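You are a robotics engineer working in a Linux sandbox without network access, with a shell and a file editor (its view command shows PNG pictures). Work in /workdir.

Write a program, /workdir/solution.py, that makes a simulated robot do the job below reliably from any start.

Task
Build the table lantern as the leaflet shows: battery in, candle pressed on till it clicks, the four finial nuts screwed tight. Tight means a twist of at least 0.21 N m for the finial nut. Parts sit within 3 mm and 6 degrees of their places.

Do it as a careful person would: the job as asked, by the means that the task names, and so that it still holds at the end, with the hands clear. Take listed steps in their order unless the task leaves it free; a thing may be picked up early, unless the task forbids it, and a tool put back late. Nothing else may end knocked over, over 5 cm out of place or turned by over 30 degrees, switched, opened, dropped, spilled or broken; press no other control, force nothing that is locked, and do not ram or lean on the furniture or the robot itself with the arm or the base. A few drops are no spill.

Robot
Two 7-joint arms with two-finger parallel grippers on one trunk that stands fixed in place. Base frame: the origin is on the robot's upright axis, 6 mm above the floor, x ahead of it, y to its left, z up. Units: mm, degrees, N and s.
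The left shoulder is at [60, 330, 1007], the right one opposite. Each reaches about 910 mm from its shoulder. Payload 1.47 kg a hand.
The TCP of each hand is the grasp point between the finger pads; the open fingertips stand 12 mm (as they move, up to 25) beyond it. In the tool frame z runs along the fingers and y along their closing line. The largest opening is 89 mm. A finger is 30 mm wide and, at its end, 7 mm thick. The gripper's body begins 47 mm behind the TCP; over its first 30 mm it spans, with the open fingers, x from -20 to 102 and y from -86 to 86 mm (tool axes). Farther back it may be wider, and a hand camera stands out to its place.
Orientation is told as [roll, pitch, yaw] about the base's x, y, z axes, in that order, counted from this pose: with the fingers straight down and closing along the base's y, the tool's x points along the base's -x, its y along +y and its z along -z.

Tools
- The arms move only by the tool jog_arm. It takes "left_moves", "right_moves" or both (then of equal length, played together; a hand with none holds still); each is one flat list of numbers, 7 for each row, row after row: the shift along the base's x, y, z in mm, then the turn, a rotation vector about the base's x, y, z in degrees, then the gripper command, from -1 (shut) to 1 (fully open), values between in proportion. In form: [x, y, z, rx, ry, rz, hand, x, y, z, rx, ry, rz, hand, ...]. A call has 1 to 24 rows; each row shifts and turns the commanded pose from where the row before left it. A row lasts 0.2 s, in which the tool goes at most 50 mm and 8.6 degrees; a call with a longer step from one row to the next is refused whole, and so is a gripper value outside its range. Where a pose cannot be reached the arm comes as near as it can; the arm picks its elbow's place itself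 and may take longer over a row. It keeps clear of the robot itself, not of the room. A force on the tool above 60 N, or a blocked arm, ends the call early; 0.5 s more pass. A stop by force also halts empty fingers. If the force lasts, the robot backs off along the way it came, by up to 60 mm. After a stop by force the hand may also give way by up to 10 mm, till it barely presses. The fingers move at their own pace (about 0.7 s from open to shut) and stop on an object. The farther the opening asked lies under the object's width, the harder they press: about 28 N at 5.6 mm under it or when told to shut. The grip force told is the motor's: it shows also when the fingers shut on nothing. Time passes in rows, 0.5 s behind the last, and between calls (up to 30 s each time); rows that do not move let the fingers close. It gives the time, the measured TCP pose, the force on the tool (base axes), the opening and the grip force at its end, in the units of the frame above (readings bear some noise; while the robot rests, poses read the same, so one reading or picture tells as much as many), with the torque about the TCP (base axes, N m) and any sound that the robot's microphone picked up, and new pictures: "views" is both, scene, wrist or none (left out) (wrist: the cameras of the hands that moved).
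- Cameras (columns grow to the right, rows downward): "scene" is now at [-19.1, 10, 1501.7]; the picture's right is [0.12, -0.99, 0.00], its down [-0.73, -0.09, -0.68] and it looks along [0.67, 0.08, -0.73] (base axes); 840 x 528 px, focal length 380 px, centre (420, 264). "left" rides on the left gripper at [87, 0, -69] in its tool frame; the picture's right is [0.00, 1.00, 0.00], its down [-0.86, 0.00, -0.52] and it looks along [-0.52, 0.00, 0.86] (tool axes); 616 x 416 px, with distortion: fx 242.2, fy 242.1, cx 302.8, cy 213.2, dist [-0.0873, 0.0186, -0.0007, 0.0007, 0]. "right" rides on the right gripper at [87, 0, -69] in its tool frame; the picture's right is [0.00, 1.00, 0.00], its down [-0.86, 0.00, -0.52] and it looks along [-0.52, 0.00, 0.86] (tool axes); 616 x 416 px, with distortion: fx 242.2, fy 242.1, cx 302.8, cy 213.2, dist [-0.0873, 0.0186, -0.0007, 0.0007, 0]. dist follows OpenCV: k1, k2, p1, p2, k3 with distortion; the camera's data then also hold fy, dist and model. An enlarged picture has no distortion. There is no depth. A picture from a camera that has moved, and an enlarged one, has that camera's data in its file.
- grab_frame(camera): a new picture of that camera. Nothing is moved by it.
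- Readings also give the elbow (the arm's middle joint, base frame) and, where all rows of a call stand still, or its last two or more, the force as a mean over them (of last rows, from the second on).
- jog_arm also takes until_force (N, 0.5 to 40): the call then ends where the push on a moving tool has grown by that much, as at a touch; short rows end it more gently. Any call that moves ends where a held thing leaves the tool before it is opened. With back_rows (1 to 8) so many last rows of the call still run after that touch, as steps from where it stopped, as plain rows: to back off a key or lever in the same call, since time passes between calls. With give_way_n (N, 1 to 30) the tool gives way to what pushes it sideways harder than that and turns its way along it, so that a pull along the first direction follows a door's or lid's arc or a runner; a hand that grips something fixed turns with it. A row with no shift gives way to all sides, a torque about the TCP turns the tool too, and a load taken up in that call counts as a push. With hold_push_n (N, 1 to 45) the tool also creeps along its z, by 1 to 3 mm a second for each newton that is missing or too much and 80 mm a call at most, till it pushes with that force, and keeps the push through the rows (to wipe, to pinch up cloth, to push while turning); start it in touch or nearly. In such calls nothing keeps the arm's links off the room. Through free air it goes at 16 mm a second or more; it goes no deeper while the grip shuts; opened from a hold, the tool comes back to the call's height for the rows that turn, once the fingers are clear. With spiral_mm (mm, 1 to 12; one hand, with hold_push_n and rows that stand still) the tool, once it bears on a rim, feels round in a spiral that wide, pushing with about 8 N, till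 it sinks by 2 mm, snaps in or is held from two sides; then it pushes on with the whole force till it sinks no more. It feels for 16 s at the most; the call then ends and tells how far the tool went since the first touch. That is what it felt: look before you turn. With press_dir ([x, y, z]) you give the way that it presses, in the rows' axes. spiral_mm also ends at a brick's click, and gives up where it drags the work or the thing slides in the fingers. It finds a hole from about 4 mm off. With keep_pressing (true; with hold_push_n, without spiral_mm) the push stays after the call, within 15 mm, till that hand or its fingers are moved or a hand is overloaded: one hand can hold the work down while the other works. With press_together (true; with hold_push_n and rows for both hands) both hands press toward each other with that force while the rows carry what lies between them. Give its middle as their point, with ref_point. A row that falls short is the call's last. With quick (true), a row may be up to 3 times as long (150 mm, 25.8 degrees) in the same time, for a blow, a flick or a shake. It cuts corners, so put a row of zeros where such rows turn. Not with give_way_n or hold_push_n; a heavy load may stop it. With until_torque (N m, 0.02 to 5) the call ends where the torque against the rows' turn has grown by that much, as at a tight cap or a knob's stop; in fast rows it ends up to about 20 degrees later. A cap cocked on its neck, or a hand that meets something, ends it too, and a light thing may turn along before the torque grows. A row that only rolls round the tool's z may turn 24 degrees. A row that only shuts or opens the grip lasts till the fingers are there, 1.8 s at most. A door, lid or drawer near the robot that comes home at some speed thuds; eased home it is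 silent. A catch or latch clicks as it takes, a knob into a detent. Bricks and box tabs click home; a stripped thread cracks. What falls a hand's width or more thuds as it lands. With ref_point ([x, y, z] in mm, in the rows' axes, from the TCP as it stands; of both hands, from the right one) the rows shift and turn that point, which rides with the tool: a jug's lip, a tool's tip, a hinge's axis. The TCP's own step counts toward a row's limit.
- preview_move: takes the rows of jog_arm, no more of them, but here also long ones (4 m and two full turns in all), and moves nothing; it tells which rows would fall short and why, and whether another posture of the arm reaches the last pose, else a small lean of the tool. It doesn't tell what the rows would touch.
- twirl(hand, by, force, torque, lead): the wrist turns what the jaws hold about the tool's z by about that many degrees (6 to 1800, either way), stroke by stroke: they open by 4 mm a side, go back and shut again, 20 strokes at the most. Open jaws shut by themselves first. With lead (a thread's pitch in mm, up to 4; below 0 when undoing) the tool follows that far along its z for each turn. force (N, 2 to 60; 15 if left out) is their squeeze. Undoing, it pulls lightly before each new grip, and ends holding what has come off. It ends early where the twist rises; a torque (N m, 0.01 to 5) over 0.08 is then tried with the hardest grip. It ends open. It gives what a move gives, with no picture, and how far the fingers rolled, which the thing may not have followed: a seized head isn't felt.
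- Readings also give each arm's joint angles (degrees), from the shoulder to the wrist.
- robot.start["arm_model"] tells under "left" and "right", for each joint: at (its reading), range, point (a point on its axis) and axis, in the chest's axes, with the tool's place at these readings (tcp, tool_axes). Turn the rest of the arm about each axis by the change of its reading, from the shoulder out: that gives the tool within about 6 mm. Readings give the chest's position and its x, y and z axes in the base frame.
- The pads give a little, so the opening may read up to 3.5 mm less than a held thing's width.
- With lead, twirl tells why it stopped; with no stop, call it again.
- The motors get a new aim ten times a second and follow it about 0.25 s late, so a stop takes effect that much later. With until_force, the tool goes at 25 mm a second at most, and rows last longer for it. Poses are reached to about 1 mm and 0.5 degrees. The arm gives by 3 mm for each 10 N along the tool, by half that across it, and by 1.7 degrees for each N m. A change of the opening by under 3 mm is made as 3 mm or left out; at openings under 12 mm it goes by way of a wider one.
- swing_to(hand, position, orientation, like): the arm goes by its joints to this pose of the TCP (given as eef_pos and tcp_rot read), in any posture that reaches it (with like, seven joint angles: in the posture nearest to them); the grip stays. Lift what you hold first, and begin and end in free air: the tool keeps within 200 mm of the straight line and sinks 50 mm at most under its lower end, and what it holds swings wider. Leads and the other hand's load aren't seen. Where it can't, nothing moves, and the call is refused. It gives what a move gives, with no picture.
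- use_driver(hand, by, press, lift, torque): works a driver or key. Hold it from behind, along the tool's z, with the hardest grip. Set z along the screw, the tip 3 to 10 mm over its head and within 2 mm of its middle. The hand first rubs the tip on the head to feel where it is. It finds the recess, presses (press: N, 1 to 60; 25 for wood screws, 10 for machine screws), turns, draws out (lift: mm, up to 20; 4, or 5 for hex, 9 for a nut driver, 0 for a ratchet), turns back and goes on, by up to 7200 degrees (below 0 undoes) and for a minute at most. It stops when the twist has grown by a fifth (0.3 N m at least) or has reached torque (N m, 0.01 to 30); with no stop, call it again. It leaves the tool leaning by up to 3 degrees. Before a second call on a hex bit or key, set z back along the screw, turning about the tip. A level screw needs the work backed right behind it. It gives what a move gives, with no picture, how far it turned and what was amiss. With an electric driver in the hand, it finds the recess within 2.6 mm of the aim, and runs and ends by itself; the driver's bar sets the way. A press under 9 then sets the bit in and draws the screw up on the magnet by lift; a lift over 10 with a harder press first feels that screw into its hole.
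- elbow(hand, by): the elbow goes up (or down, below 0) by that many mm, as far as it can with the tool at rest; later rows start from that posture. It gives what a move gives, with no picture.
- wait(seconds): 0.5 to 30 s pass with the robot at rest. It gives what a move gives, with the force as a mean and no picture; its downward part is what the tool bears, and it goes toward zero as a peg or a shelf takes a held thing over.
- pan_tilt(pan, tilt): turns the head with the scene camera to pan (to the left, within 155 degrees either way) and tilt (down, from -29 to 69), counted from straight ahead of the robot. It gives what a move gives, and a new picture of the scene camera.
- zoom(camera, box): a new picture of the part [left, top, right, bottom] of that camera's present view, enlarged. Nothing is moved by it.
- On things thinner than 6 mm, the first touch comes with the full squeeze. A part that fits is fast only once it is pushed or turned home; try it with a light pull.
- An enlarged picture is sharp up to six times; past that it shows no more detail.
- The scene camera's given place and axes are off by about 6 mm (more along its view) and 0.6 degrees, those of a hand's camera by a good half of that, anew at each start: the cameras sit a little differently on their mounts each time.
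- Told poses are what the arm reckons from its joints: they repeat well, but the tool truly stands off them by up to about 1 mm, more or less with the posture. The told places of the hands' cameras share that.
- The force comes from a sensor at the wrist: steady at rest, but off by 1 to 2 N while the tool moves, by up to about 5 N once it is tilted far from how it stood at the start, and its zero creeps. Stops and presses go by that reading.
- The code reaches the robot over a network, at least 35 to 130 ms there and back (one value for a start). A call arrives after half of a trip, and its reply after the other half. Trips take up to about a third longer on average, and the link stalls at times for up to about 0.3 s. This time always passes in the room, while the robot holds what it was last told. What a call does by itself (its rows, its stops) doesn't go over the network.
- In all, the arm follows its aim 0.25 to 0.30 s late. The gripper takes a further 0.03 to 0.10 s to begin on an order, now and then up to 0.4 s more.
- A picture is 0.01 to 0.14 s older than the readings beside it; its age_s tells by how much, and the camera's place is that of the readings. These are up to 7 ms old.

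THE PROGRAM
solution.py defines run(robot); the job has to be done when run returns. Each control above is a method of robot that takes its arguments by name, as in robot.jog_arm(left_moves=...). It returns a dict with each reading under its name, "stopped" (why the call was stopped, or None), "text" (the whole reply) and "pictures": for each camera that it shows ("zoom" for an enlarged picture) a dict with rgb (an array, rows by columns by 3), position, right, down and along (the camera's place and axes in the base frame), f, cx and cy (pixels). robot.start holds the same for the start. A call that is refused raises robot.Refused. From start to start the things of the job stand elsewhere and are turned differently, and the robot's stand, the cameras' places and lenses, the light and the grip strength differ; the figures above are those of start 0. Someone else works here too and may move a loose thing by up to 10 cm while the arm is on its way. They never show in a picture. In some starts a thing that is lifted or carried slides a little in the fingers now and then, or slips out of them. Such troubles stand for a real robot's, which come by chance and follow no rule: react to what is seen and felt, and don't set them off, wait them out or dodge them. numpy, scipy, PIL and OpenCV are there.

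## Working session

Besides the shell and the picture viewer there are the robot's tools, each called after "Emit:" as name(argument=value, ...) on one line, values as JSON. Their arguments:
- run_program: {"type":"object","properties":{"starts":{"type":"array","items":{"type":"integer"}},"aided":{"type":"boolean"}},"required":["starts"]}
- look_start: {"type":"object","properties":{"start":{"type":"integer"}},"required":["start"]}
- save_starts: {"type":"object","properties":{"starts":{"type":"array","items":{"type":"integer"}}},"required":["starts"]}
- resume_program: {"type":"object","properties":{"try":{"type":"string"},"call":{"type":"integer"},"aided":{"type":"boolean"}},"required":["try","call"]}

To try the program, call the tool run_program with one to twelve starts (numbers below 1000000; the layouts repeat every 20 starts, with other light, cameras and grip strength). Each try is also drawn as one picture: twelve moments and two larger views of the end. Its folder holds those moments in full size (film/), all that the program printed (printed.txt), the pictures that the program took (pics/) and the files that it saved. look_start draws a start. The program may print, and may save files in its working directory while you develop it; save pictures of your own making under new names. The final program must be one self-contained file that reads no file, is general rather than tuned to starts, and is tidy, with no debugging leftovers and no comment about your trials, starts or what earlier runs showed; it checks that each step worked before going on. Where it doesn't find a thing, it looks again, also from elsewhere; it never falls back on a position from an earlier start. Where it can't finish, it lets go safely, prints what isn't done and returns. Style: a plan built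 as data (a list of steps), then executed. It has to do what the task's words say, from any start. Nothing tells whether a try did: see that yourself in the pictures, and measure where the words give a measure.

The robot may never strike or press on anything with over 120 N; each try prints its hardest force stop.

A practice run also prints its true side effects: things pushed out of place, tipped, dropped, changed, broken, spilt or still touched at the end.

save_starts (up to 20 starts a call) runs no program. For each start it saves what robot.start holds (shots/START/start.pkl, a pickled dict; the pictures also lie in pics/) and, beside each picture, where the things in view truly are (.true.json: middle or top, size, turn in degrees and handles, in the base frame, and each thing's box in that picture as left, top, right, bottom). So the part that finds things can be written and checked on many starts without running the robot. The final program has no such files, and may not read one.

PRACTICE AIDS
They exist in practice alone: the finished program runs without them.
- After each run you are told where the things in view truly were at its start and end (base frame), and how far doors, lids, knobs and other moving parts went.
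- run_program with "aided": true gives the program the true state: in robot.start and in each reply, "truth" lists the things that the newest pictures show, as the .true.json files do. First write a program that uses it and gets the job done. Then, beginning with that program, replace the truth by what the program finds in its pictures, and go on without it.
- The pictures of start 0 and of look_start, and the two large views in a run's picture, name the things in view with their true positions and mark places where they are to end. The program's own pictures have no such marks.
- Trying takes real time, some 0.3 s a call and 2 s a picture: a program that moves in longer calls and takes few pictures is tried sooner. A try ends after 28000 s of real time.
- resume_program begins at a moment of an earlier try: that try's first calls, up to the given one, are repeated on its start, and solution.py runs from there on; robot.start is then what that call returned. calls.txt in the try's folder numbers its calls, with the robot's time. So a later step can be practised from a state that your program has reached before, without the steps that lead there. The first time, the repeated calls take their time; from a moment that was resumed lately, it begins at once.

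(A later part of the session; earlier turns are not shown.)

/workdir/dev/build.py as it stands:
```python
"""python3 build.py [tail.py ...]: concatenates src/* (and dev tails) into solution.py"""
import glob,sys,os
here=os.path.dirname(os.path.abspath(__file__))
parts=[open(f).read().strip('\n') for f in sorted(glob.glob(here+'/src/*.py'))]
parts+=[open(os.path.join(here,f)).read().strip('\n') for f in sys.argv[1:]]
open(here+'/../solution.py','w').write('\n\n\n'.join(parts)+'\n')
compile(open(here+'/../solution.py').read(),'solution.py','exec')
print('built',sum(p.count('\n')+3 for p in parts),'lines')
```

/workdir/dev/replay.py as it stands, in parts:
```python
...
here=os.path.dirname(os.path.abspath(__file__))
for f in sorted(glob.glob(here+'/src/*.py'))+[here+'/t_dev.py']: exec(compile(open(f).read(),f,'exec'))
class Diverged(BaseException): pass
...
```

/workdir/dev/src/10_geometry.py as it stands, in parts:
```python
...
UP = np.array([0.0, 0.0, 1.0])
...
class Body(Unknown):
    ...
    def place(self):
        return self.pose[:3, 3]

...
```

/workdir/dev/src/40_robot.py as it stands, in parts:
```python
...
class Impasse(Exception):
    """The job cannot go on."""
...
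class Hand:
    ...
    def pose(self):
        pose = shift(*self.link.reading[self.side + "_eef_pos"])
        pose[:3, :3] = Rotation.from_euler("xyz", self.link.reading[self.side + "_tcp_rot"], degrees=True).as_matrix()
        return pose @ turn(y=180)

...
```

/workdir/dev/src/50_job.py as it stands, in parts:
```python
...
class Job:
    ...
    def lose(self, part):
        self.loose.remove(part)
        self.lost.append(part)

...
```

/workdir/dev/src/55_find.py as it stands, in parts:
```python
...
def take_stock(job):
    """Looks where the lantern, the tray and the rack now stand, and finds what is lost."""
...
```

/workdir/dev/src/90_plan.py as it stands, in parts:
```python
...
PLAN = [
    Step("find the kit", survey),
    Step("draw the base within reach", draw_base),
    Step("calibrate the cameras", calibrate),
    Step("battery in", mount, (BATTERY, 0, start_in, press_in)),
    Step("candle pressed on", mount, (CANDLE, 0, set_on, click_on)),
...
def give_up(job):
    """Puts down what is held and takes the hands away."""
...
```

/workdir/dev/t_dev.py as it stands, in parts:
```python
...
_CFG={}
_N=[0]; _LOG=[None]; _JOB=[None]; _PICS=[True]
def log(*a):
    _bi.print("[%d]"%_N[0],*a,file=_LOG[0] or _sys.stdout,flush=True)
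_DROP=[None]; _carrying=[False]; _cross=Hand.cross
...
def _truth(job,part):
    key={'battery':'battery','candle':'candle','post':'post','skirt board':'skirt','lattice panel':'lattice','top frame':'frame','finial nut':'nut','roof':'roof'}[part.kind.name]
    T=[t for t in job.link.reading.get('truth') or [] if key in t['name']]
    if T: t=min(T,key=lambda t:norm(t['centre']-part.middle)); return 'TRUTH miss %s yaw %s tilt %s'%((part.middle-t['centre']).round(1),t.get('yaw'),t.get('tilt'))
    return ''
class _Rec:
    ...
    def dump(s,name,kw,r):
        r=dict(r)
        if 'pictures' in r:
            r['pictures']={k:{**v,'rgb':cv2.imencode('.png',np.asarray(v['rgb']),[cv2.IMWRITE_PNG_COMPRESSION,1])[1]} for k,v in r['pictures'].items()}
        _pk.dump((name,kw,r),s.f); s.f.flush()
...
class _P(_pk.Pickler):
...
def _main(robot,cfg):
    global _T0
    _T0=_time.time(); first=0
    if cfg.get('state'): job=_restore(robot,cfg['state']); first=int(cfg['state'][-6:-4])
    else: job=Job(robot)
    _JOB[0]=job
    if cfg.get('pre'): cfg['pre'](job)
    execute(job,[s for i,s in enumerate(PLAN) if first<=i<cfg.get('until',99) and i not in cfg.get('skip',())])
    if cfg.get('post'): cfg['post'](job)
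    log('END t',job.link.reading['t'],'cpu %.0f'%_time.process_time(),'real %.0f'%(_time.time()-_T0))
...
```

Emit:
run_program(starts=[21,23,25,28])

```text
start 21: the program ran to its end; ended at 2164 s after 1235 calls; force stops 0; side effects: none; picture: runs/042_start21/film.png
truly, at the start (base frame, mm): lantern base middle [793.0, 24.0, 842.0], turned -98.0 degrees; lantern battery middle [772.0, 327.0, 769.0], turned -91.0 degrees; grooved post middle [617.0, 284.0, 828.0], turned -91.0 degrees; skirt board middle [593.0, -259.0, 776.0], turned -85.0 degrees; lattice panel middle [605.0, -382.0, 808.0], turned -85.0 degrees; grooved post middle [615.0, 219.0, 828.0], turned -91.0 degrees; skirt board middle [643.0, -254.0, 776.0], turned -85.0 degrees; lattice panel middle [654.0, -378.0, 808.0], turned -85.0 degrees; grooved post middle [552.0, 285.0, 828.0], turned -91.0 degrees; skirt board middle [693.0, -250.0, 776.0], turned -85.0 degrees; lattice panel middle [704.0, -373.0, 808.0], turned -85.0 degrees; grooved post middle [550.0, 220.0, 828.0], turned -91.0 degrees; skirt board middle [743.0, -245.0, 776.0], turned -85.0 degrees; lattice panel middle [754.0, -368.0, 808.0], turned -85.0 degrees; top frame middle [599.0, 393.0, 771.0], turned -91.0 degrees; lantern roof middle [749.0, 414.0, 780.0], turned -91.0 degrees
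truly, at the end (base frame, mm): lantern base middle [581.0, 13.0, 842.0], turned -90.0 degrees; grooved post middle [529.0, 66.0, 844.0], turned -90.0 degrees; grooved post middle [529.0, -38.0, 844.0], turned -91.0 degrees; grooved post middle [634.0, 65.0, 844.0], turned -90.0 degrees; skirt board middle [580.0, -39.0, 796.0], turned 180.0 degrees; lattice panel middle [581.0, -39.0, 864.0], turned 0.0 degrees; grooved post middle [633.0, -39.0, 844.0], turned -90.0 degrees; skirt board middle [529.0, 14.0, 796.0], turned -90.0 degrees; lattice panel middle [530.0, 14.0, 864.0], turned 90.0 degrees; top frame middle [581.0, 13.0, 919.0], turned -91.0 degrees; lantern roof middle [582.0, 13.0, 938.0], turned -125.0 degrees; finial nut middle [529.0, 65.0, 939.0], turned -138.0 degrees; finial nut middle [529.0, -39.0, 939.0], turned -154.0 degrees; finial nut middle [633.0, 65.0, 939.0], turned -134.0 degrees; finial nut middle [633.0, -39.0, 939.0], turned -132.0 degrees; lantern parts board middle [662.0, 313.0, 768.0], turned -91.0 degrees
finial nut 1 tight: the finial nut has slipped out of the fingers
finial nut 1 tight: the fingers did not close on the finial nut
The lantern is built.

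start 23: the program ran to its end; ended at 1978 s after 1125 calls; force stops 0; side effects: none; picture: runs/042_start23/film.png
truly, at the start (base frame, mm): lantern base middle [770.0, 25.0, 825.0], turned -89.0 degrees; lantern battery middle [783.0, 339.0, 751.0], turned -98.0 degrees; grooved post middle [623.0, 317.0, 811.0], turned -98.0 degrees; skirt board middle [580.0, -232.0, 759.0], turned -82.0 degrees; lattice panel middle [598.0, -354.0, 790.0], turned -82.0 degrees; grooved post middle [614.0, 252.0, 811.0], turned -98.0 degrees; skirt board middle [629.0, -224.0, 759.0], turned -82.0 degrees; lattice panel middle [647.0, -347.0, 790.0], turned -82.0 degrees; grooved post middle [559.0, 326.0, 811.0], turned -98.0 degrees; skirt board middle [679.0, -217.0, 759.0], turned -82.0 degrees; lattice panel middle [697.0, -340.0, 790.0], turned -82.0 degrees; grooved post middle [550.0, 262.0, 811.0], turned -98.0 degrees; skirt board middle [728.0, -210.0, 759.0], turned -82.0 degrees; lattice panel middle [746.0, -332.0, 790.0], turned -82.0 degrees; top frame middle [619.0, 426.0, 754.0], turned -98.0 degrees; lantern roof middle [771.0, 428.0, 763.0], turned -98.0 degrees
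truly, at the end (base frame, mm): lantern base middle [585.0, 14.0, 825.0], turned -90.0 degrees; lantern battery middle [585.0, 14.0, 771.0], turned 0.0 degrees; grooved post middle [533.0, 66.0, 827.0], turned -90.0 degrees; skirt board middle [638.0, 14.0, 779.0], turned 91.0 degrees; lattice panel middle [638.0, 14.0, 846.0], turned 91.0 degrees; grooved post middle [534.0, -38.0, 827.0], turned -92.0 degrees; skirt board middle [585.0, 66.0, 779.0], turned 180.0 degrees; lattice panel middle [585.0, 66.0, 846.0], turned 1.0 degrees; grooved post middle [637.0, 66.0, 827.0], turned -90.0 degrees; skirt board middle [586.0, -38.0, 779.0], turned -180.0 degrees; lattice panel middle [586.0, -37.0, 846.0], turned 1.0 degrees; grooved post middle [638.0, -37.0, 827.0], turned -90.0 degrees; skirt board middle [533.0, 14.0, 779.0], turned -90.0 degrees; lattice panel middle [533.0, 14.0, 846.0], turned 91.0 degrees; top frame middle [586.0, 14.0, 902.0], turned -90.0 degrees; lantern roof middle [586.0, 14.0, 921.0], turned -150.0 degrees
The lantern is built.

start 25: the program ran to its end; ended at 1945 s after 1136 calls; force stops 0; side effects: lantern finial0 on the floor; picture: runs/042_start25/film.png
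truly, at the start (base frame, mm): lantern base middle [789.0, 111.0, 840.0], turned -82.0 degrees; lantern battery middle [758.0, 409.0, 766.0], turned -82.0 degrees; grooved post middle [611.0, 343.0, 826.0], turned -82.0 degrees; skirt board middle [611.0, -146.0, 774.0], turned -94.0 degrees; lattice panel middle [602.0, -270.0, 805.0], turned -94.0 degrees; grooved post middle [620.0, 279.0, 826.0], turned -82.0 degrees; skirt board middle [661.0, -150.0, 774.0], turned -94.0 degrees; lattice panel middle [652.0, -274.0, 805.0], turned -94.0 degrees; grooved post middle [547.0, 334.0, 826.0], turned -82.0 degrees; skirt board middle [711.0, -154.0, 774.0], turned -94.0 degrees; lattice panel middle [702.0, -277.0, 805.0], turned -94.0 degrees; grooved post middle [556.0, 269.0, 826.0], turned -82.0 degrees; skirt board middle [761.0, -157.0, 774.0], turned -94.0 degrees; lattice panel middle [752.0, -281.0, 805.0], turned -94.0 degrees; top frame middle [576.0, 447.0, 769.0], turned -82.0 degrees; lantern roof middle [722.0, 492.0, 778.0], turned -82.0 degrees
truly, at the end (base frame, mm): lantern base middle [588.0, 24.0, 840.0], turned -91.0 degrees; lantern battery middle [588.0, 24.0, 787.0], turned -21.0 degrees; grooved post middle [537.0, 77.0, 842.0], turned -92.0 degrees; skirt board middle [640.0, 22.0, 794.0], turned -91.0 degrees; lattice panel middle [640.0, 22.0, 861.0], turned -91.0 degrees; grooved post middle [535.0, -27.0, 842.0], turned -92.0 degrees; skirt board middle [589.0, 75.0, 794.0], turned -1.0 degrees; lattice panel middle [589.0, 76.0, 861.0], turned 178.0 degrees; grooved post middle [641.0, 74.0, 842.0], turned -91.0 degrees; skirt board middle [587.0, -29.0, 794.0], turned 178.0 degrees; lattice panel middle [587.0, -28.0, 861.0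], turned 179.0 degrees; grooved post middle [639.0, -30.0, 842.0], turned -92.0 degrees; skirt board middle [536.0, 25.0, 794.0], turned 89.0 degrees; lattice panel middle [536.0, 25.0, 861.0], turned -91.0 degrees; top frame middle [589.0, 24.0, 917.0], turned -92.0 degrees; lantern roof middle [722.0, 492.0, 778.0], turned -82.0 degrees
battery in: the battery has slipped out of the fingers
battery in: the battery lies the other way round
finial nut 2 tight: the finial nut has slipped out of the fingers
finial nut 2 tight: the finial nut is nowhere to be found
Not done: finial nut 2 tight; finial nut 3 tight; finial nut 4 tight; roof; hands clear

start 28: the program ran to its end; ended at 2072 s after 1194 calls; force stops 0; side effects: none; picture: runs/042_start28/film.png
truly, at the start (base frame, mm): lantern base middle [744.0, 46.0, 830.0], turned -79.0 degrees; lantern battery middle [746.0, 350.0, 756.0], turned -83.0 degrees; grooved post middle [598.0, 286.0, 815.0], turned -83.0 degrees; skirt board middle [604.0, -227.0, 763.0], turned -93.0 degrees; lattice panel middle [597.0, -351.0, 795.0], turned -93.0 degrees; grooved post middle [606.0, 221.0, 815.0], turned -83.0 degrees; skirt board middle [654.0, -229.0, 763.0], turned -93.0 degrees; lattice panel middle [647.0, -353.0, 795.0], turned -93.0 degrees; grooved post middle [533.0, 278.0, 815.0], turned -83.0 degrees; skirt board middle [704.0, -232.0, 763.0], turned -93.0 degrees; lattice panel middle [697.0, -356.0, 795.0], turned -93.0 degrees; grooved post middle [541.0, 213.0, 815.0], turned -83.0 degrees; skirt board middle [754.0, -235.0, 763.0], turned -93.0 degrees; lattice panel middle [747.0, -358.0, 795.0], turned -93.0 degrees; top frame middle [564.0, 390.0, 758.0], turned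 -83.0 degrees; lantern roof middle [710.0, 433.0, 767.0], turned -83.0 degrees
truly, at the end (base frame, mm): lantern base middle [566.0, 13.0, 830.0], turned -91.0 degrees; lantern battery middle [566.0, 13.0, 776.0], turned -91.0 degrees; grooved post middle [515.0, 66.0, 831.0], turned -91.0 degrees; skirt board middle [618.0, 11.0, 783.0], turned 89.0 degrees; lattice panel middle [619.0, 12.0, 851.0], turned -91.0 degrees; grooved post middle [513.0, -38.0, 831.0], turned -92.0 degrees; skirt board middle [567.0, 65.0, 783.0], turned 179.0 degrees; lattice panel middle [567.0, 65.0, 851.0], turned 179.0 degrees; grooved post middle [619.0, 64.0, 831.0], turned -92.0 degrees; skirt board middle [565.0, -39.0, 783.0], turned 179.0 degrees; lattice panel middle [565.0, -40.0, 851.0], turned 179.0 degrees; grooved post middle [617.0, -40.0, 831.0], turned -92.0 degrees; skirt board middle [514.0, 14.0, 783.0], turned 89.0 degrees; lattice panel middle [515.0, 14.0, 851.0], turned -91.0 degrees; top frame middle [566.0, 13.0, 906.0], turned -92.0 degrees; lantern roof middle [566.0, 12.0, 925.0], turned -122.0 degrees
The lantern is built.
```

```bash
cd /workdir/dev; for r in 042_start21 042_start25; do echo == $r; grep -n -B4 -A1 "SAY" ../runs/$r/log.txt | sed 's/  */ /g; s/\[ /[/g; s/jog_a //' | cut -c1-330; done; cat slides.py
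```

```text
== 042_start21
745-[806] . l 2 [-0.3 -0.4 -0.1] t 1103.6 [692.7, 197.9, 787.6] [0.0, 5.2, 179.4] F [0.1, 0.0, -0.1] w 36.0 
746-[807] . l 1 [0. 0. 0.] t 1104.6 [692.7, 197.9, 787.6] [0.0, 5.2, 179.4] F [0.2, -0.1, -0.2] w 22.8 
747-[808] . l 3 [0. 0. 14.] t 1105.8 [692.8, 198.2, 801.7] [-0.1, 5.2, 179.4] F [0.1, 0.1, -1.1] w 22.8 
748-[809] . l 13 [-59.5 -235.3 183.5] t 1107.7 [688.5, 181.7, 983.5] [0.1, 5.0, 177.3] F [-0.8, -0.1, -0.1] w 0.0 heard: thud | STOP 6 (left hand): the held thing left the tool; the commanded pose is now the measured one
749:[809] SAY finial nut 1 tight: the finial nut has slipped out of the fingers
750-[810] . l 1 [0. 0. 0.] t 1108.7 [688.5, 182.1, 983.2] [0.1, 5.0, 177.4] F [-0.4, 0.0, -0.5] w 11.9 
--
768-[849] . l 1 [0. 0. 0.] t 1161.0 [694.0, 258.6, 787.4] [-0.1, 5.1, 179.6] F [-0.1, 0.5, -0.3] w 35.7 
769-[850] . l 1 [0. 0. 0.] t 1162.3 [694.0, 258.6, 787.3] [-0.1, 5.1, 179.6] F [0.1, 0.4, 0.0] w 0.0 
770-[851] . l 1 [0. 0. 0.] t 1163.5 [694.0, 258.6, 787.3] [-0.1, 5.1, 179.6] F [0.1, 0.4, -0.2] w 36.0 
771-[852] . l 1 [0. 0. 0.] t 1164.3 [694.0, 258.6, 787.3] [-0.1, 5.1, 179.6] F [-0.1, 0.4, -0.3] w 36.0 
772:[852] SAY finial nut 1 tight: the fingers did not close on the finial nut
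773-[853] . l 1 [0. 0. 0.] t 1165.3 [694.0, 258.6, 787.3] [-0.1, 5.1, 179.6] F [0.0, 0.6, -0.2] w 47.9 
--
1088-[1232] . l 24 [-160.9 390.8 80.7] t 2159.6 [420.5, 404.8, 1090.8] [5.8, -30.6, -80.7] F [-0.2, -0.5, 0.3] w 37.4 
1089-[1233] . l 2 [-10.1 24.4 5. ] t 2160.6 [410.4, 429.4, 1096.0] [0.0, -32.9, -69.9] F [-0.6, -0.2, -0.2] w 37.4 
1090-[1234] . swing l 1 [0. 0. 0.] t 2162.3 [410.4, 430.5, 1096.7] [-0.1, -33.0, -70.0] F [-0.5, 0.3, -0.1] w 37.4 
1091-[1235] . l 1 [0. 0. 0.] t 2163.5 [410.2, 430.3, 1096.9] [-0.1, -33.0, -70.0] F [-0.4, -0.2, 0.2] w 88.5 
1092:[1235] SAY The lantern is built.
1093-[1235] END t 2163.5 cpu 165 real 3061
== 042_start25
139-[174] . l 1 [0. 0. 0.] t 271.6 [758.1, 408.5, 787.2] [0.0, 0.2, -171.9] F [-0.3, 0.2, 0.3] w 42.5 
140-[175] . l 1 [0. 0. 0.] t 272.6 [758.2, 408.6, 787.2] [0.0, 0.2, -171.9] F [-0.3, 0.0, 0.5] w 29.7 
141-[176] . l 3 [0. 0. 14.] t 273.9 [757.6, 408.2, 801.6] [0.1, 0.2, -171.9] F [-0.5, 0.2, -0.2] w 29.7 
142-[177] . l 17 [-169.2 -384.7 183.1] t 277.3 [641.0, 141.8, 982.9] [-0.2, 0.1, -177.6] F [-0.4, 0.0, 0.2] w 0.0 heard: thud | STOP 14 (left hand): the held thing left the tool; the commanded pose is now the measured one
143:[177] SAY battery in: the battery has slipped out of the fingers
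144-[178] . l 1 [0. 0. 0.] t 278.3 [641.2, 142.2, 982.8] [-0.2, 0.1, -177.5] F [-0.4, 0.1, 0.3] w 12.1 
--
159-[214] . l 1 [0. 0. 0.] t 328.6 [632.6, 143.7, 1043.1] [-0.1, 25.0, 161.9] F [-0.4, -0.1, 0.3] w 42.0 
160-[215] . l 16 [32. 61.2 -189.6] t 332.4 [665.4, 204.6, 853.6] [0.2, 0.3, 100.5] F [0.0, 0.1, 0.9] w 42.5 
161-[219] track battery (8, 5) sup 0.88 [0.89 0.44 0.66] [663.66 209.17 765.1 75.11 163.57 0.39] moved [0.39 0.12 0.81 -0.23 0.09 0. ]
162-[219] nub 0.3 0.4992397062993741
163:[219] SAY battery in: the battery lies the other way round
164-[220] . l 1 [0. 0. 0.] t 335.4 [665.2, 205.1, 853.1] [0.2, 0.3, 100.5] F [-0.3, 0.4, 0.4] w 53.9 
--
820-[927] . l 1 [0. 0. 0.] t 1403.9 [693.6, 329.3, 784.0] [0.0, -0.1, -171.7] F [0.2, 0.9, -1.3] w 36.1 
821-[928] . l 1 [0. 0. 0.] t 1405.1 [693.6, 329.4, 784.0] [0.0, -0.1, -171.7] F [0.1, 1.0, -1.4] w 22.9 
822-[929] . l 3 [0. 0. 14.] t 1406.4 [693.7, 329.3, 797.7] [0.0, -0.1, -171.7] F [0.2, 0.9, -2.1] w 22.9 
823-[930] . l 14 [-52.1 -255. 199.2] t 1409.7 [647.3, 101.6, 980.1] [-0.1, 0.0, 152.8] F [0.4, 0.8, -1.5] w 0.0 heard: thud | STOP 14 (left hand): the held thing left the tool; the commanded pose is now the measured one
824:[930] SAY finial nut 2 tight: the finial nut has slipped out of the fingers
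825-[931] . l 1 [0. 0. 0.] t 1410.7 [647.1, 101.2, 980.2] [0.0, 0.0, 152.7] F [0.3, 0.8, -1.4] w 12.1 heard: thud
--
992-[1131] best body 10 sup 0.36 [0. 0. 0.11 0.24] moved [-3.51 6.84 24.91 0.01 -170.05 26.83]
993-[1131] best body 10 sup 0.29 [0.24 0. 0.33 0. ] moved [4.23 -3.44 17.63 -84.79 110.45 59.8 ]
994-[1131] best body 10 sup 0.45 [0. 0. 0.1 0.37] moved [3.25 8.43 35.39 -0.02 -173.03 21.71]
995-[1131] best body 10 sup 0.48 [0. 0. 0.51 0.53] moved [2.13 1.85 35.85 -0.02 174.52 -24.2 ]
996:[1131] SAY finial nut 2 tight: the finial nut is nowhere to be found
997-[1132] . l 1 [0. 0. 5.] t 1936.4 [638.6, 104.3, 1048.9] [0.2, 24.7, 158.7] F [0.3, -0.7, -1.2] w 88.9 
998-[1133] . l 1 [0. 0. 5.] t 1937.3 [639.0, 104.4, 1054.0] [0.2, 24.8, 158.7] F [0.2, -0.8, -1.2] w 88.9 
999-[1134] . l 24 [-221.6 315.3 41.7] t 1942.7 [417.6, 419.7, 1095.1] [3.3, -32.2, -75.8] F [-0.3, -0.8, -1.1] w 88.9 
1000-[1135] . l 1 [-7.2 10.2 1.3] t 1943.5 [410.4, 430.0, 1096.2] [0.1, -33.2, -70.1] F [-0.2, -0.9, -1.2] w 88.9 
1001-[1136] . swing l 1 [0. 0. 0.] t 1944.6 [409.9, 429.3, 1097.0] [0.1, -33.2, -70.2] F [-0.1, -0.8, -1.3] w 88.9 
1002:[1136] SAY Not done: finial nut 2 tight; finial nut 3 tight; finial nut 4 tight; roof; hands clear
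1003-[1136] END t 1944.6 cpu 392 real 2373
import sys,re,glob,numpy as np
for d in sorted(sum([glob.glob('/workdir/runs/'+a+'*') for a in sys.argv[1:]],[])):
    out=[];first=False;step=None
    for l in open(d+'/log.txt'):
        if '] STEP ' in l: step=int(l.split()[2]); first=True
        if step is None or step<3: continue
        m=re.search(r'\] (fit|track) (\w+) .*moved \[(.*)\]',l)
        if m:
            v=np.array(m[3].split(),float)
            if m[1]=='fit' and first and m[2]!='lantern':
                first=False
                if np.linalg.norm(v[:3])>2.2 or np.linalg.norm(v[3:])>1.5: out.append(f'slide {step} {m[2]} {v.round(1)}')
            elif m[1]=='track' and np.linalg.norm(v[:3])>3.5 or m[2]=='lantern' and np.linalg.norm(v[:3])>3: out.append(f'moved {step} {m[2]} {v.round(1)}')
        if 'SAY' in l or 'thud' in l or 'crack' in l: out.append(f'{step} '+re.sub(r'\s+',' ',l)[:110])
    print(d.split('/')[-1],'last step',step); print('\n'.join('   '+re.sub(r'\s+',' ',o) for o in out))
```

```bash
cd /workdir/dev; sed -n 750,800p ../runs/042_start21/log.txt | sed 's/  */ /g; s/\[ /[/g; s/jog_a //' | cut -c1-200; ls ../runs/042_start21/ | grep dbg_08[1-9]
```

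```text
[810] . l 1 [0. 0. 0.] t 1108.7 [688.5, 182.1, 983.2] [0.1, 5.0, 177.4] F [-0.4, 0.0, -0.5] w 11.9 
[811] . l 1 [0. 0. 17.7] t 1109.5 [688.5, 182.2, 1000.5] [0.1, 5.0, 177.4] F [-0.1, 0.2, -0.4] w 11.9 
[812] . l 17 [-278.6 248. 96.3] t 1113.6 [409.8, 430.1, 1097.0] [0.0, -32.9, -69.8] F [-0.2, -0.5, -0.5] w 11.9 
[813] . swing l 1 [0. 0. 0.] t 1114.5 [410.0, 429.8, 1096.9] [-0.1, -32.8, -70.0] F [-0.2, -0.2, -0.6] w 11.9 
[814] . l 1 [0. 0. 0.] t 1115.9 [410.0, 429.9, 1096.9] [-0.1, -32.8, -70.0] F [-0.2, -0.1, -0.7] w 88.9 
[818] track lantern (12, 6) sup 0.70 [0.64 0.59 0.58] [582.66 13.09 747.37 0. -0. 0.94] moved [0.44 0.22 -0.01 0. -0. -0.15]
[822] track body (12, 6) sup 0.76 [0.57 0.67 0.43] [655.89 314.03 747.76 0. -0. -0.96] moved [0.33 0.12 0.38 0. -0. -0.42]
[826] track body (12, 6) sup 0.63 [0.44 0.47 0.48] [673.55 -312.68 747.72 -0. -0. 5.62] moved [-0.3 0.38 0.34 -0. -0. 0.24]
[831] . l 24 [230.2 -248.8 -46.2] t 1130.3 [640.8, 182.0, 1051.1] [7.1, 12.2, 133.2] F [0.2, -0.1, -0.4] w 88.9 
[832] . l 5 [57.5 -62.2 -11.5] t 1131.9 [697.9, 120.5, 1039.1] [0.0, 9.8, 96.7] F [-0.1, 0.0, 0.0] w 88.9 
[835] . l 12 [-16.2 63.2 7.5] t 1136.1 [680.6, 184.0, 1046.2] [0.1, 24.8, 166.7] F [-0.2, 0.1, -0.2] w 88.9 
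[837] best body 10 sup 0.88 [0.58 0.88 0. 0.86] moved [2.69 0.67 1.98 6.53 -13.96 0. ]
[841] best body 11 sup 0.87 [0.92 0.5 0. 0.82] moved [-0.27 -0. 0. 0.1 0.09 0. ]
[841] way left [-0.78 -0. 29.27 179.83 0. 7.85] direct
[842] . l 1 [0. 0. 0.] t 1151.0 [680.7, 183.7, 1046.4] [0.0, 24.9, 166.5] F [0.0, 0.1, -0.2] w 35.7 
[843] . l 5 [14. 73.8 -178.1] t 1153.4 [695.1, 257.4, 868.7] [-0.1, 5.1, 179.6] F [0.1, 0.1, -0.1] w 35.7 
[847] track nut (8, 0) sup 0.89 [0.91 0.46 0. ] [695.69 258.65 758.26 0. 0. -0.54] moved [-0.75 1.11 0.41 0. 0. 0. ]
[848] . l 18 [-1.2 1.3 -81.2] {'until_force': 5} t 1159.5 [694.5, 258.7, 788.1] [-0.1, 5.1, 179.6] F [0.2, 0.3, -0.3] w 35.7 
[849] . l 1 [0. 0. 0.] t 1161.0 [694.0, 258.6, 787.4] [-0.1, 5.1, 179.6] F [-0.1, 0.5, -0.3] w 35.7 
[850] . l 1 [0. 0. 0.] t 1162.3 [694.0, 258.6, 787.3] [-0.1, 5.1, 179.6] F [0.1, 0.4, 0.0] w 0.0 
[851] . l 1 [0. 0. 0.] t 1163.5 [694.0, 258.6, 787.3] [-0.1, 5.1, 179.6] F [0.1, 0.4, -0.2] w 36.0 
[852] . l 1 [0. 0. 0.] t 1164.3 [694.0, 258.6, 787.3] [-0.1, 5.1, 179.6] F [-0.1, 0.4, -0.3] w 36.0 
[852] SAY finial nut 1 tight: the fingers did not close on the finial nut
[853] . l 1 [0. 0. 0.] t 1165.3 [694.0, 258.6, 787.3] [-0.1, 5.1, 179.6] F [0.0, 0.6, -0.2] w 47.9 
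[854] . l 11 [0. 0. 213.1] t 1168.1 [693.8, 258.9, 1000.7] [-0.1, 5.1, 179.6] F [-0.1, 0.3, -0.7] w 47.9 
[855] . l 16 [-283.9 171.3 96.1] t 1171.9 [410.3, 430.3, 1096.7] [0.4, -33.4, -70.1] F [-0.2, -0.4, 0.2] w 47.9 
[856] . swing l 1 [0. 0. 0.] t 1173.0 [410.2, 430.3, 1097.0] [0.1, -33.1, -70.0] F [-0.1, -0.2, 0.0] w 47.9 
[857] . l 1 [0. 0. 0.] t 1174.2 [410.2, 430.5, 1096.9] [0.1, -33.1, -70.0] F [-0.1, -0.1, -0.2] w 88.9 
[861] track lantern (12, 6) sup 0.71 [0.64 0.61 0.59] [582.65 13.09 747.31 0. -0. 0.95] moved [-0.01 0. -0.07 0. -0. 0. ]
[865] track body (12, 6) sup 0.75 [0.56 0.67 0.43] [655.87 314.06 747.75 0. -0. -0.96] moved [0.31 0.15 0.37 0. -0. -0.42]
[869] track body (12, 6) sup 0.63 [0.43 0.4 0.46] [673.5 -312.56 747.68 -0. -0. 5.62] moved [-0.34 0.5 0.3 -0. -0. 0.23]
[874] . l 24 [288. -223.9 -55.4] t 1188.7 [697.8, 207.1, 1041.2] [1.1, 11.0, 110.6] F [-0.1, 0.2, -0.4] w 88.9 
[875] . l 1 [12. -9.3 -2.3] t 1189.5 [710.8, 198.4, 1040.3] [-0.1, 10.2, 103.8] F [-0.3, 0.6, -0.1] w 88.9 
[878] . l 12 [-23.6 61.7 7. ] t 1193.7 [685.7, 258.8, 1046.4] [-0.3, 25.0, 173.3] F [-0.1, 0.1, -0.3] w 88.9 
[880] best body 10 sup 0.86 [0.49 0.75 0. 0.84] moved [-0.22 1.32 2.27 7.29 1.76 0. ]
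[884] best body 11 sup 0.88 [0.93 0.41 0. 0.84] moved [0.05 -0.08 -0.12 -0.17 -0.08 0. ]
[884] way left [-0.78 -0. 29.27 179.83 0. 7.85] direct
[885] . l 1 [0. 0. 0.] t 1208.9 [685.8, 258.7, 1046.5] [-0.4, 24.9, 173.1] F [-0.1, 0.3, -0.1] w 35.7 
[886] . l 6 [68.3 -61.7 -178.2] t 1210.9 [754.0, 196.9, 867.9] [-0.1, 4.8, 179.6] F [-0.5, -0.1, -0.5] w 35.7 
[890] track nut (8, 0) sup 0.90 [0.93 0.56 0. ] [754.75 197.43 758.2 -0. 0. -0.54] moved [-1.13 0.45 0.35 -0. 0. -0. ]
[891] . l 18 [-1.5 0.3 -81. ] {'until_force': 5} t 1216.9 [753.0, 197.1, 787.8] [-0.1, 4.9, 179.6] F [-0.2, -0.1, -0.2] w 35.7 
[892] . l 1 [0. 0. 0.] t 1217.7 [753.0, 197.2, 787.8] [-0.1, 5.0, 179.6] F [-0.1, 0.0, -0.2] w 35.7 
[893] . l 1 [0. 0. 0.] t 1219.0 [753.0, 197.2, 787.9] [-0.1, 5.0, 179.6] F [0.1, -0.1, -0.3] w 22.8 
[894] . l 3 [0. 0. 14.] t 1220.2 [753.1, 197.0, 801.6] [0.0, 5.0, 179.6] F [-0.2, 0.1, -1.1] w 22.8 
[895] . l 14 [-119.1 -234.2 183.4] t 1223.7 [634.2, -36.8, 984.2] [0.3, 4.9, 151.2] F [-0.2, 0.1, -1.6] w 22.8 
[899] fit lantern sup [0.6 0.8 0.67] [581.96 13.41 747.81 -0. -0. 0.7 ] moved [-0.68 0.33 0.43 -0. -0. -0.24]
[899] best nut 1 sup 0.83 [0.81 0.66 0.47] moved [-0.17 -0.13 0.72 -0.08 0.43 -0. ]
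[900] . l 5 [-0.9 -0.2 -6.2] {'until_force': 5} t 1227.1 [633.8, -36.8, 979.2] [0.0, 5.4, 150.7] F [-0.4, 0.4, -0.5] w 22.8 
[904] fit lantern sup [0.61 0.79 0.67] [581.82 13.37 747.87 0. -0. 0.7 ] moved [-0.14 -0.04 0.49 0. -0. -0.01]
[904] best nut 1 sup 0.83 [0.82 0.66 0.5 ] moved [-0.22 -0.17 0.21 -0.02 -0.11 -0. ]
[904] fit nut sup [0.83 0.83 0.87] [634.99 -38.1 950.47 -0.22 -0.05 -29.45] moved [0.11 -0.02 0.12 -0.01 -0.02 0. ]
dbg_0818_track.jpg
dbg_0822_track.jpg
dbg_0826_track.jpg
dbg_0837_best.jpg
dbg_0841_best.jpg
dbg_0847_track.jpg
dbg_0861_track.jpg
dbg_0865_track.jpg
dbg_0869_track.jpg
dbg_0880_best.jpg
dbg_0884_best.jpg
dbg_0890_track.jpg
dbg_0899_best.jpg
```

View /workdir/runs/042_start21/dbg_0847_track.jpg

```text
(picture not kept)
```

View /workdir/runs/042_start21/dbg_0880_best.jpg

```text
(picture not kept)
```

```bash
cd /workdir/dev; cat > c_loop.py <<'EOF'
# drop-and-recover test: each step of the given kinds has its part dropped n times before it is seated
_T={'left':0,'part':None,'n':0,'dice':None}; _bring=bring_over; _choose=choose_way; _perform2=perform; _shove=shove; _hunt=hunt
def _save(job,k):
    with open('state_%02d.pkl'%k,'wb') as f: _P(f).dump((_N[0],job))
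def bring_over(job,way,seat):
    if _T['part'] is not None: log('RESULT',_T['n'],way.part.kind.name,'regained')
    if _T['left']>0:
        _T['left']-=1; _T['n']+=1; _T['part']=way.part; _T['fresh']=True; _DROP[0]=_T['dice'].uniform(*_CFG.get('share',(0.05,1)))
    _bring(job,way,seat)
def choose_way(job,parts,seat):
    live=[p for p in job.loose if p.kind is parts[0].kind and not getattr(p,'dead',0)]
    if not live: raise Impasse('none left')
    t=_time.process_time(); way=_choose(job,[p for p in live if p is _T['part']] or live,seat); log('chose in %.0f s'%(_time.process_time()-t)); return way
def shove(job,part): _shove(job,_T['part'] or part)
def hunt(job,part):
    _hunt(job,part); log('FOUND',_T['n'],part.kind.name,(part.middle-job.table.place[2]*UP).round(1),'up',part.pose[2,:3],_truth(job,part))
    if _T.pop('fresh',0): _save(job,30+_T['n']); log('STEP',30+_T['n'],'found, in step',_T['step'])
def perform(job,step):
    _T['dice']=_T['dice'] or np.random.default_rng(int(abs(sum(job.link.reading['left_eef_pos']))*10)+_CFG.get('seed',0)); _T['step']=PLAN.index(step)
    kind=step.arguments[0] if step.arguments else None
    _T['left']=_CFG.get('drops',{}).get(kind.name.split()[-1],0) if kind else 0; _T['part']=job.loose[-1] if _CFG.pop('stray',0) else None
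    if _perform2(job,step): 
        if kind: log('RESULT',_T['n'],kind.name,'seated')
        return True
    if kind is None or _CFG.get('once'): return False
    log('RESULT',_T['n'],kind.name,'FAILED'); give_up(job); job.lost=[]; job.way=None
    if _T['part'] is not None: _T['part'].dead=1
    return True
EOF
cat > c.py <<'EOF'
_CFG.update(drops={'battery':3,'candle':3,'post':3},until=9)
EOF
python3 - <<'EOF'
import re
s=open('t_dev.py').read()
s=s.replace("first=int(cfg['state'][-6:-4])","first=cfg.get('first') or int(cfg['state'][-6:-4])")
open('t_dev.py','w').write(s)
EOF
cat > out.sh <<'EOF'
#!/bin/bash
# out.sh RUN: the course of the drop tests
for d in /workdir/runs/$1*; do echo == $(basename $d); grep -E "\] (RESULT|FOUND|SAY|way|shove|push to|END)|Traceback|Error" $d/log.txt | grep -v "slipped out" | sed 's/  */ /g; s/\[ /[/g' | cut -c1-${2:-150}; done
EOF
cat > res2.sh <<'EOF'
#!/bin/bash
# res2.sh RUN STATE [extra python]: resumes a drop test after its hunt
d=$(ls -d /workdir/runs/$1*); s=$(printf '%s/state_%02d.pkl' $d $2); l=$(grep "STEP $2 " $d/log.txt | head -1); f=${l##* }
printf '_CFG.update(state="%s",first=%d,until=%d,stray=1,once=1,pre=lambda job:(job.lose(job.loose[-1]),take_stock(job)))\n%s\n' "$s" $f $((f+1)) "$3" > /workdir/dev/c.py
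cd /workdir/dev; python3 build.py t_dev.py c_loop.py c.py; echo $(basename $d) $l
EOF
chmod +x out.sh res2.sh; python3 build.py t_dev.py c_loop.py c.py
```

```text
built 2349 lines
```

Emit:
run_program(starts=[2,3], aided=true)

```text
start 2: the program ran to its end; ended at 2896 s after 1679 calls; force stops 0; side effects: lantern candle on the floor; lantern candle was dropped, not set down; picture: runs/043_start2/film.png
truly, at the start (base frame, mm): lantern base middle [770.0, 110.0, 836.0], turned -91.0 degrees; lantern battery middle [770.0, 401.0, 762.0], turned -89.0 degrees; grooved post middle [615.0, 354.0, 822.0], turned -89.0 degrees; skirt board middle [590.0, -206.0, 770.0], turned -75.0 degrees; lattice panel middle [623.0, -326.0, 801.0], turned -75.0 degrees; grooved post middle [616.0, 289.0, 822.0], turned -89.0 degrees; skirt board middle [638.0, -193.0, 770.0], turned -75.0 degrees; lattice panel middle [671.0, -313.0, 801.0], turned -75.0 degrees; grooved post middle [550.0, 354.0, 822.0], turned -89.0 degrees; skirt board middle [687.0, -180.0, 770.0], turned -75.0 degrees; lattice panel middle [719.0, -300.0, 801.0], turned -75.0 degrees; grooved post middle [551.0, 289.0, 822.0], turned -89.0 degrees; skirt board middle [735.0, -167.0, 770.0], turned -75.0 degrees; lattice panel middle [767.0, -287.0, 801.0], turned -75.0 degrees; top frame middle [594.0, 462.0, 765.0], turned -89.0 degrees; lantern roof middle [744.0, 488.0, 774.0], turned -89.0 degrees
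truly, at the end (base frame, mm): lantern base middle [582.0, 9.0, 836.0], turned -90.0 degrees; lantern battery middle [638.0, 376.0, 767.0], turned -94.0 degrees; grooved post middle [635.0, 61.0, 838.0], turned 179.0 degrees; skirt board middle [590.0, -206.0, 770.0], turned -75.0 degrees; lattice panel middle [623.0, -326.0, 801.0], turned -75.0 degrees; grooved post middle [531.0, 61.0, 838.0], turned 180.0 degrees; skirt board middle [638.0, -193.0, 770.0], turned -75.0 degrees; lattice panel middle [671.0, -313.0, 801.0], turned -75.0 degrees; grooved post middle [530.0, -43.0, 838.0], turned 179.0 degrees; skirt board middle [687.0, -180.0, 770.0], turned -75.0 degrees; lattice panel middle [719.0, -300.0, 801.0], turned -75.0 degrees; grooved post middle [177.0, 29.0, 57.0], turned -179.0 degrees; skirt board middle [735.0, -167.0, 770.0], turned -75.0 degrees; lattice panel middle [767.0, -287.0, 801.0], turned -75.0 degrees; top frame middle [594.0, 464.0, 765.0], turned -88.0 degrees; lantern roof middle [744.0, 488.0, 774.0], turned -89.0 degrees
battery in: the battery has slipped out of the fingers
battery in: the battery lies where it cannot be gripped
battery in: the battery lies where it cannot be gripped
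battery in: the battery lies where it cannot be gripped
battery in: the battery lies where it cannot be gripped
battery in: the battery lies where it cannot be gripped
battery in: the battery lies where it cannot be gripped
battery in: the battery lies where it cannot be gripped
battery in: the battery lies where it cannot be gripped
battery in: the battery lies where it cannot be gripped
candle pressed on: the candle has slipped out of the fingers
candle pressed on: the candle has slipped out of the fingers
candle pressed on: the candle has slipped out of the fingers
candle pressed on: the candle has slipped out of the fingers
candle pressed on: the candle is nowhere to be found
post 1: the post has slipped out of the fingers
post 1: the post has slipped out of the fingers
post 1: the post has slipped out of the fingers
post 1: the post is nowhere to be found
post 2: the post has slipped out of the fingers
post 2: the post has slipped out of the fingers
post 2: the post has slipped out of the fingers
post 3: the post has slipped out of the fingers
post 3: the post has slipped out of the fingers
post 3: the post has slipped out of the fingers
post 4: the post is not where it was
post 4: the post has slipped out of the fingers
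post 4: the post has slipped out of the fingers
post 4: the post has slipped out of the fingers
The lantern is built.

start 3: the program ran to its end; ended at 2208 s after 1562 calls; force stops 0; side effects: lantern candle on the floor; picture: runs/043_start3/film.png
truly, at the start (base frame, mm): lantern base middle [770.0, 25.0, 825.0], turned -89.0 degrees; lantern battery middle [783.0, 339.0, 751.0], turned -98.0 degrees; grooved post middle [623.0, 317.0, 811.0], turned -98.0 degrees; skirt board middle [580.0, -232.0, 759.0], turned -82.0 degrees; lattice panel middle [598.0, -354.0, 790.0], turned -82.0 degrees; grooved post middle [614.0, 252.0, 811.0], turned -98.0 degrees; skirt board middle [629.0, -224.0, 759.0], turned -82.0 degrees; lattice panel middle [647.0, -347.0, 790.0], turned -82.0 degrees; grooved post middle [559.0, 326.0, 811.0], turned -98.0 degrees; skirt board middle [679.0, -217.0, 759.0], turned -82.0 degrees; lattice panel middle [697.0, -340.0, 790.0], turned -82.0 degrees; grooved post middle [550.0, 262.0, 811.0], turned -98.0 degrees; skirt board middle [728.0, -210.0, 759.0], turned -82.0 degrees; lattice panel middle [746.0, -332.0, 790.0], turned -82.0 degrees; top frame middle [619.0, 426.0, 754.0], turned -98.0 degrees; lantern roof middle [771.0, 428.0, 763.0], turned -98.0 degrees
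truly, at the end (base frame, mm): lantern base middle [577.0, 10.0, 825.0], turned -91.0 degrees; lantern battery middle [577.0, 10.0, 771.0], turned -29.0 degrees; grooved post middle [524.0, -40.0, 827.0], turned -91.0 degrees; skirt board middle [580.0, -232.0, 759.0], turned -82.0 degrees; lattice panel middle [598.0, -354.0, 790.0], turned -82.0 degrees; grooved post middle [526.0, 63.0, 827.0], turned -92.0 degrees; skirt board middle [629.0, -224.0, 759.0], turned -82.0 degrees; lattice panel middle [647.0, -347.0, 790.0], turned -82.0 degrees; grooved post middle [631.0, 61.0, 827.0], turned -92.0 degrees; skirt board middle [679.0, -217.0, 759.0], turned -82.0 degrees; lattice panel middle [697.0, -340.0, 790.0], turned -82.0 degrees; grooved post middle [628.0, -43.0, 827.0], turned -1.0 degrees; skirt board middle [728.0, -210.0, 759.0], turned -82.0 degrees; lattice panel middle [746.0, -332.0, 790.0], turned -82.0 degrees; top frame middle [619.0, 426.0, 754.0], turned -98.0 degrees; lantern roof middle [774.0, 431.0, 763.0], turned -100.0 degrees
battery in: the battery has slipped out of the fingers
battery in: the battery has slipped out of the fingers
battery in: the battery has slipped out of the fingers
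candle pressed on: the candle has slipped out of the fingers
candle pressed on: the candle met something on its way down
candle pressed on: the candle met something on its way down
candle pressed on: the candle met something on its way down
candle pressed on: the candle met something on its way down
candle pressed on: the candle met something on its way down
candle pressed on: the candle met something on its way down
candle pressed on: the candle met something on its way down
candle pressed on: the candle met something on its way down
candle pressed on: the candle met something on its way down
giving up: the candle met something on its way down
post 1: the post has slipped out of the fingers
post 1: the post has slipped out of the fingers
post 1: the post has slipped out of the fingers
post 2: the post has slipped out of the fingers
post 2: the post has slipped out of the fingers
post 2: the post has slipped out of the fingers
post 3: the fingers did not close on the post
post 3: the post has slipped out of the fingers
post 3: the post has slipped out of the fingers
post 3: the post has slipped out of the fingers
post 4: the post has slipped out of the fingers
post 4: the post has slipped out of the fingers
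post 4: the post has slipped out of the fingers
The lantern is built.
```

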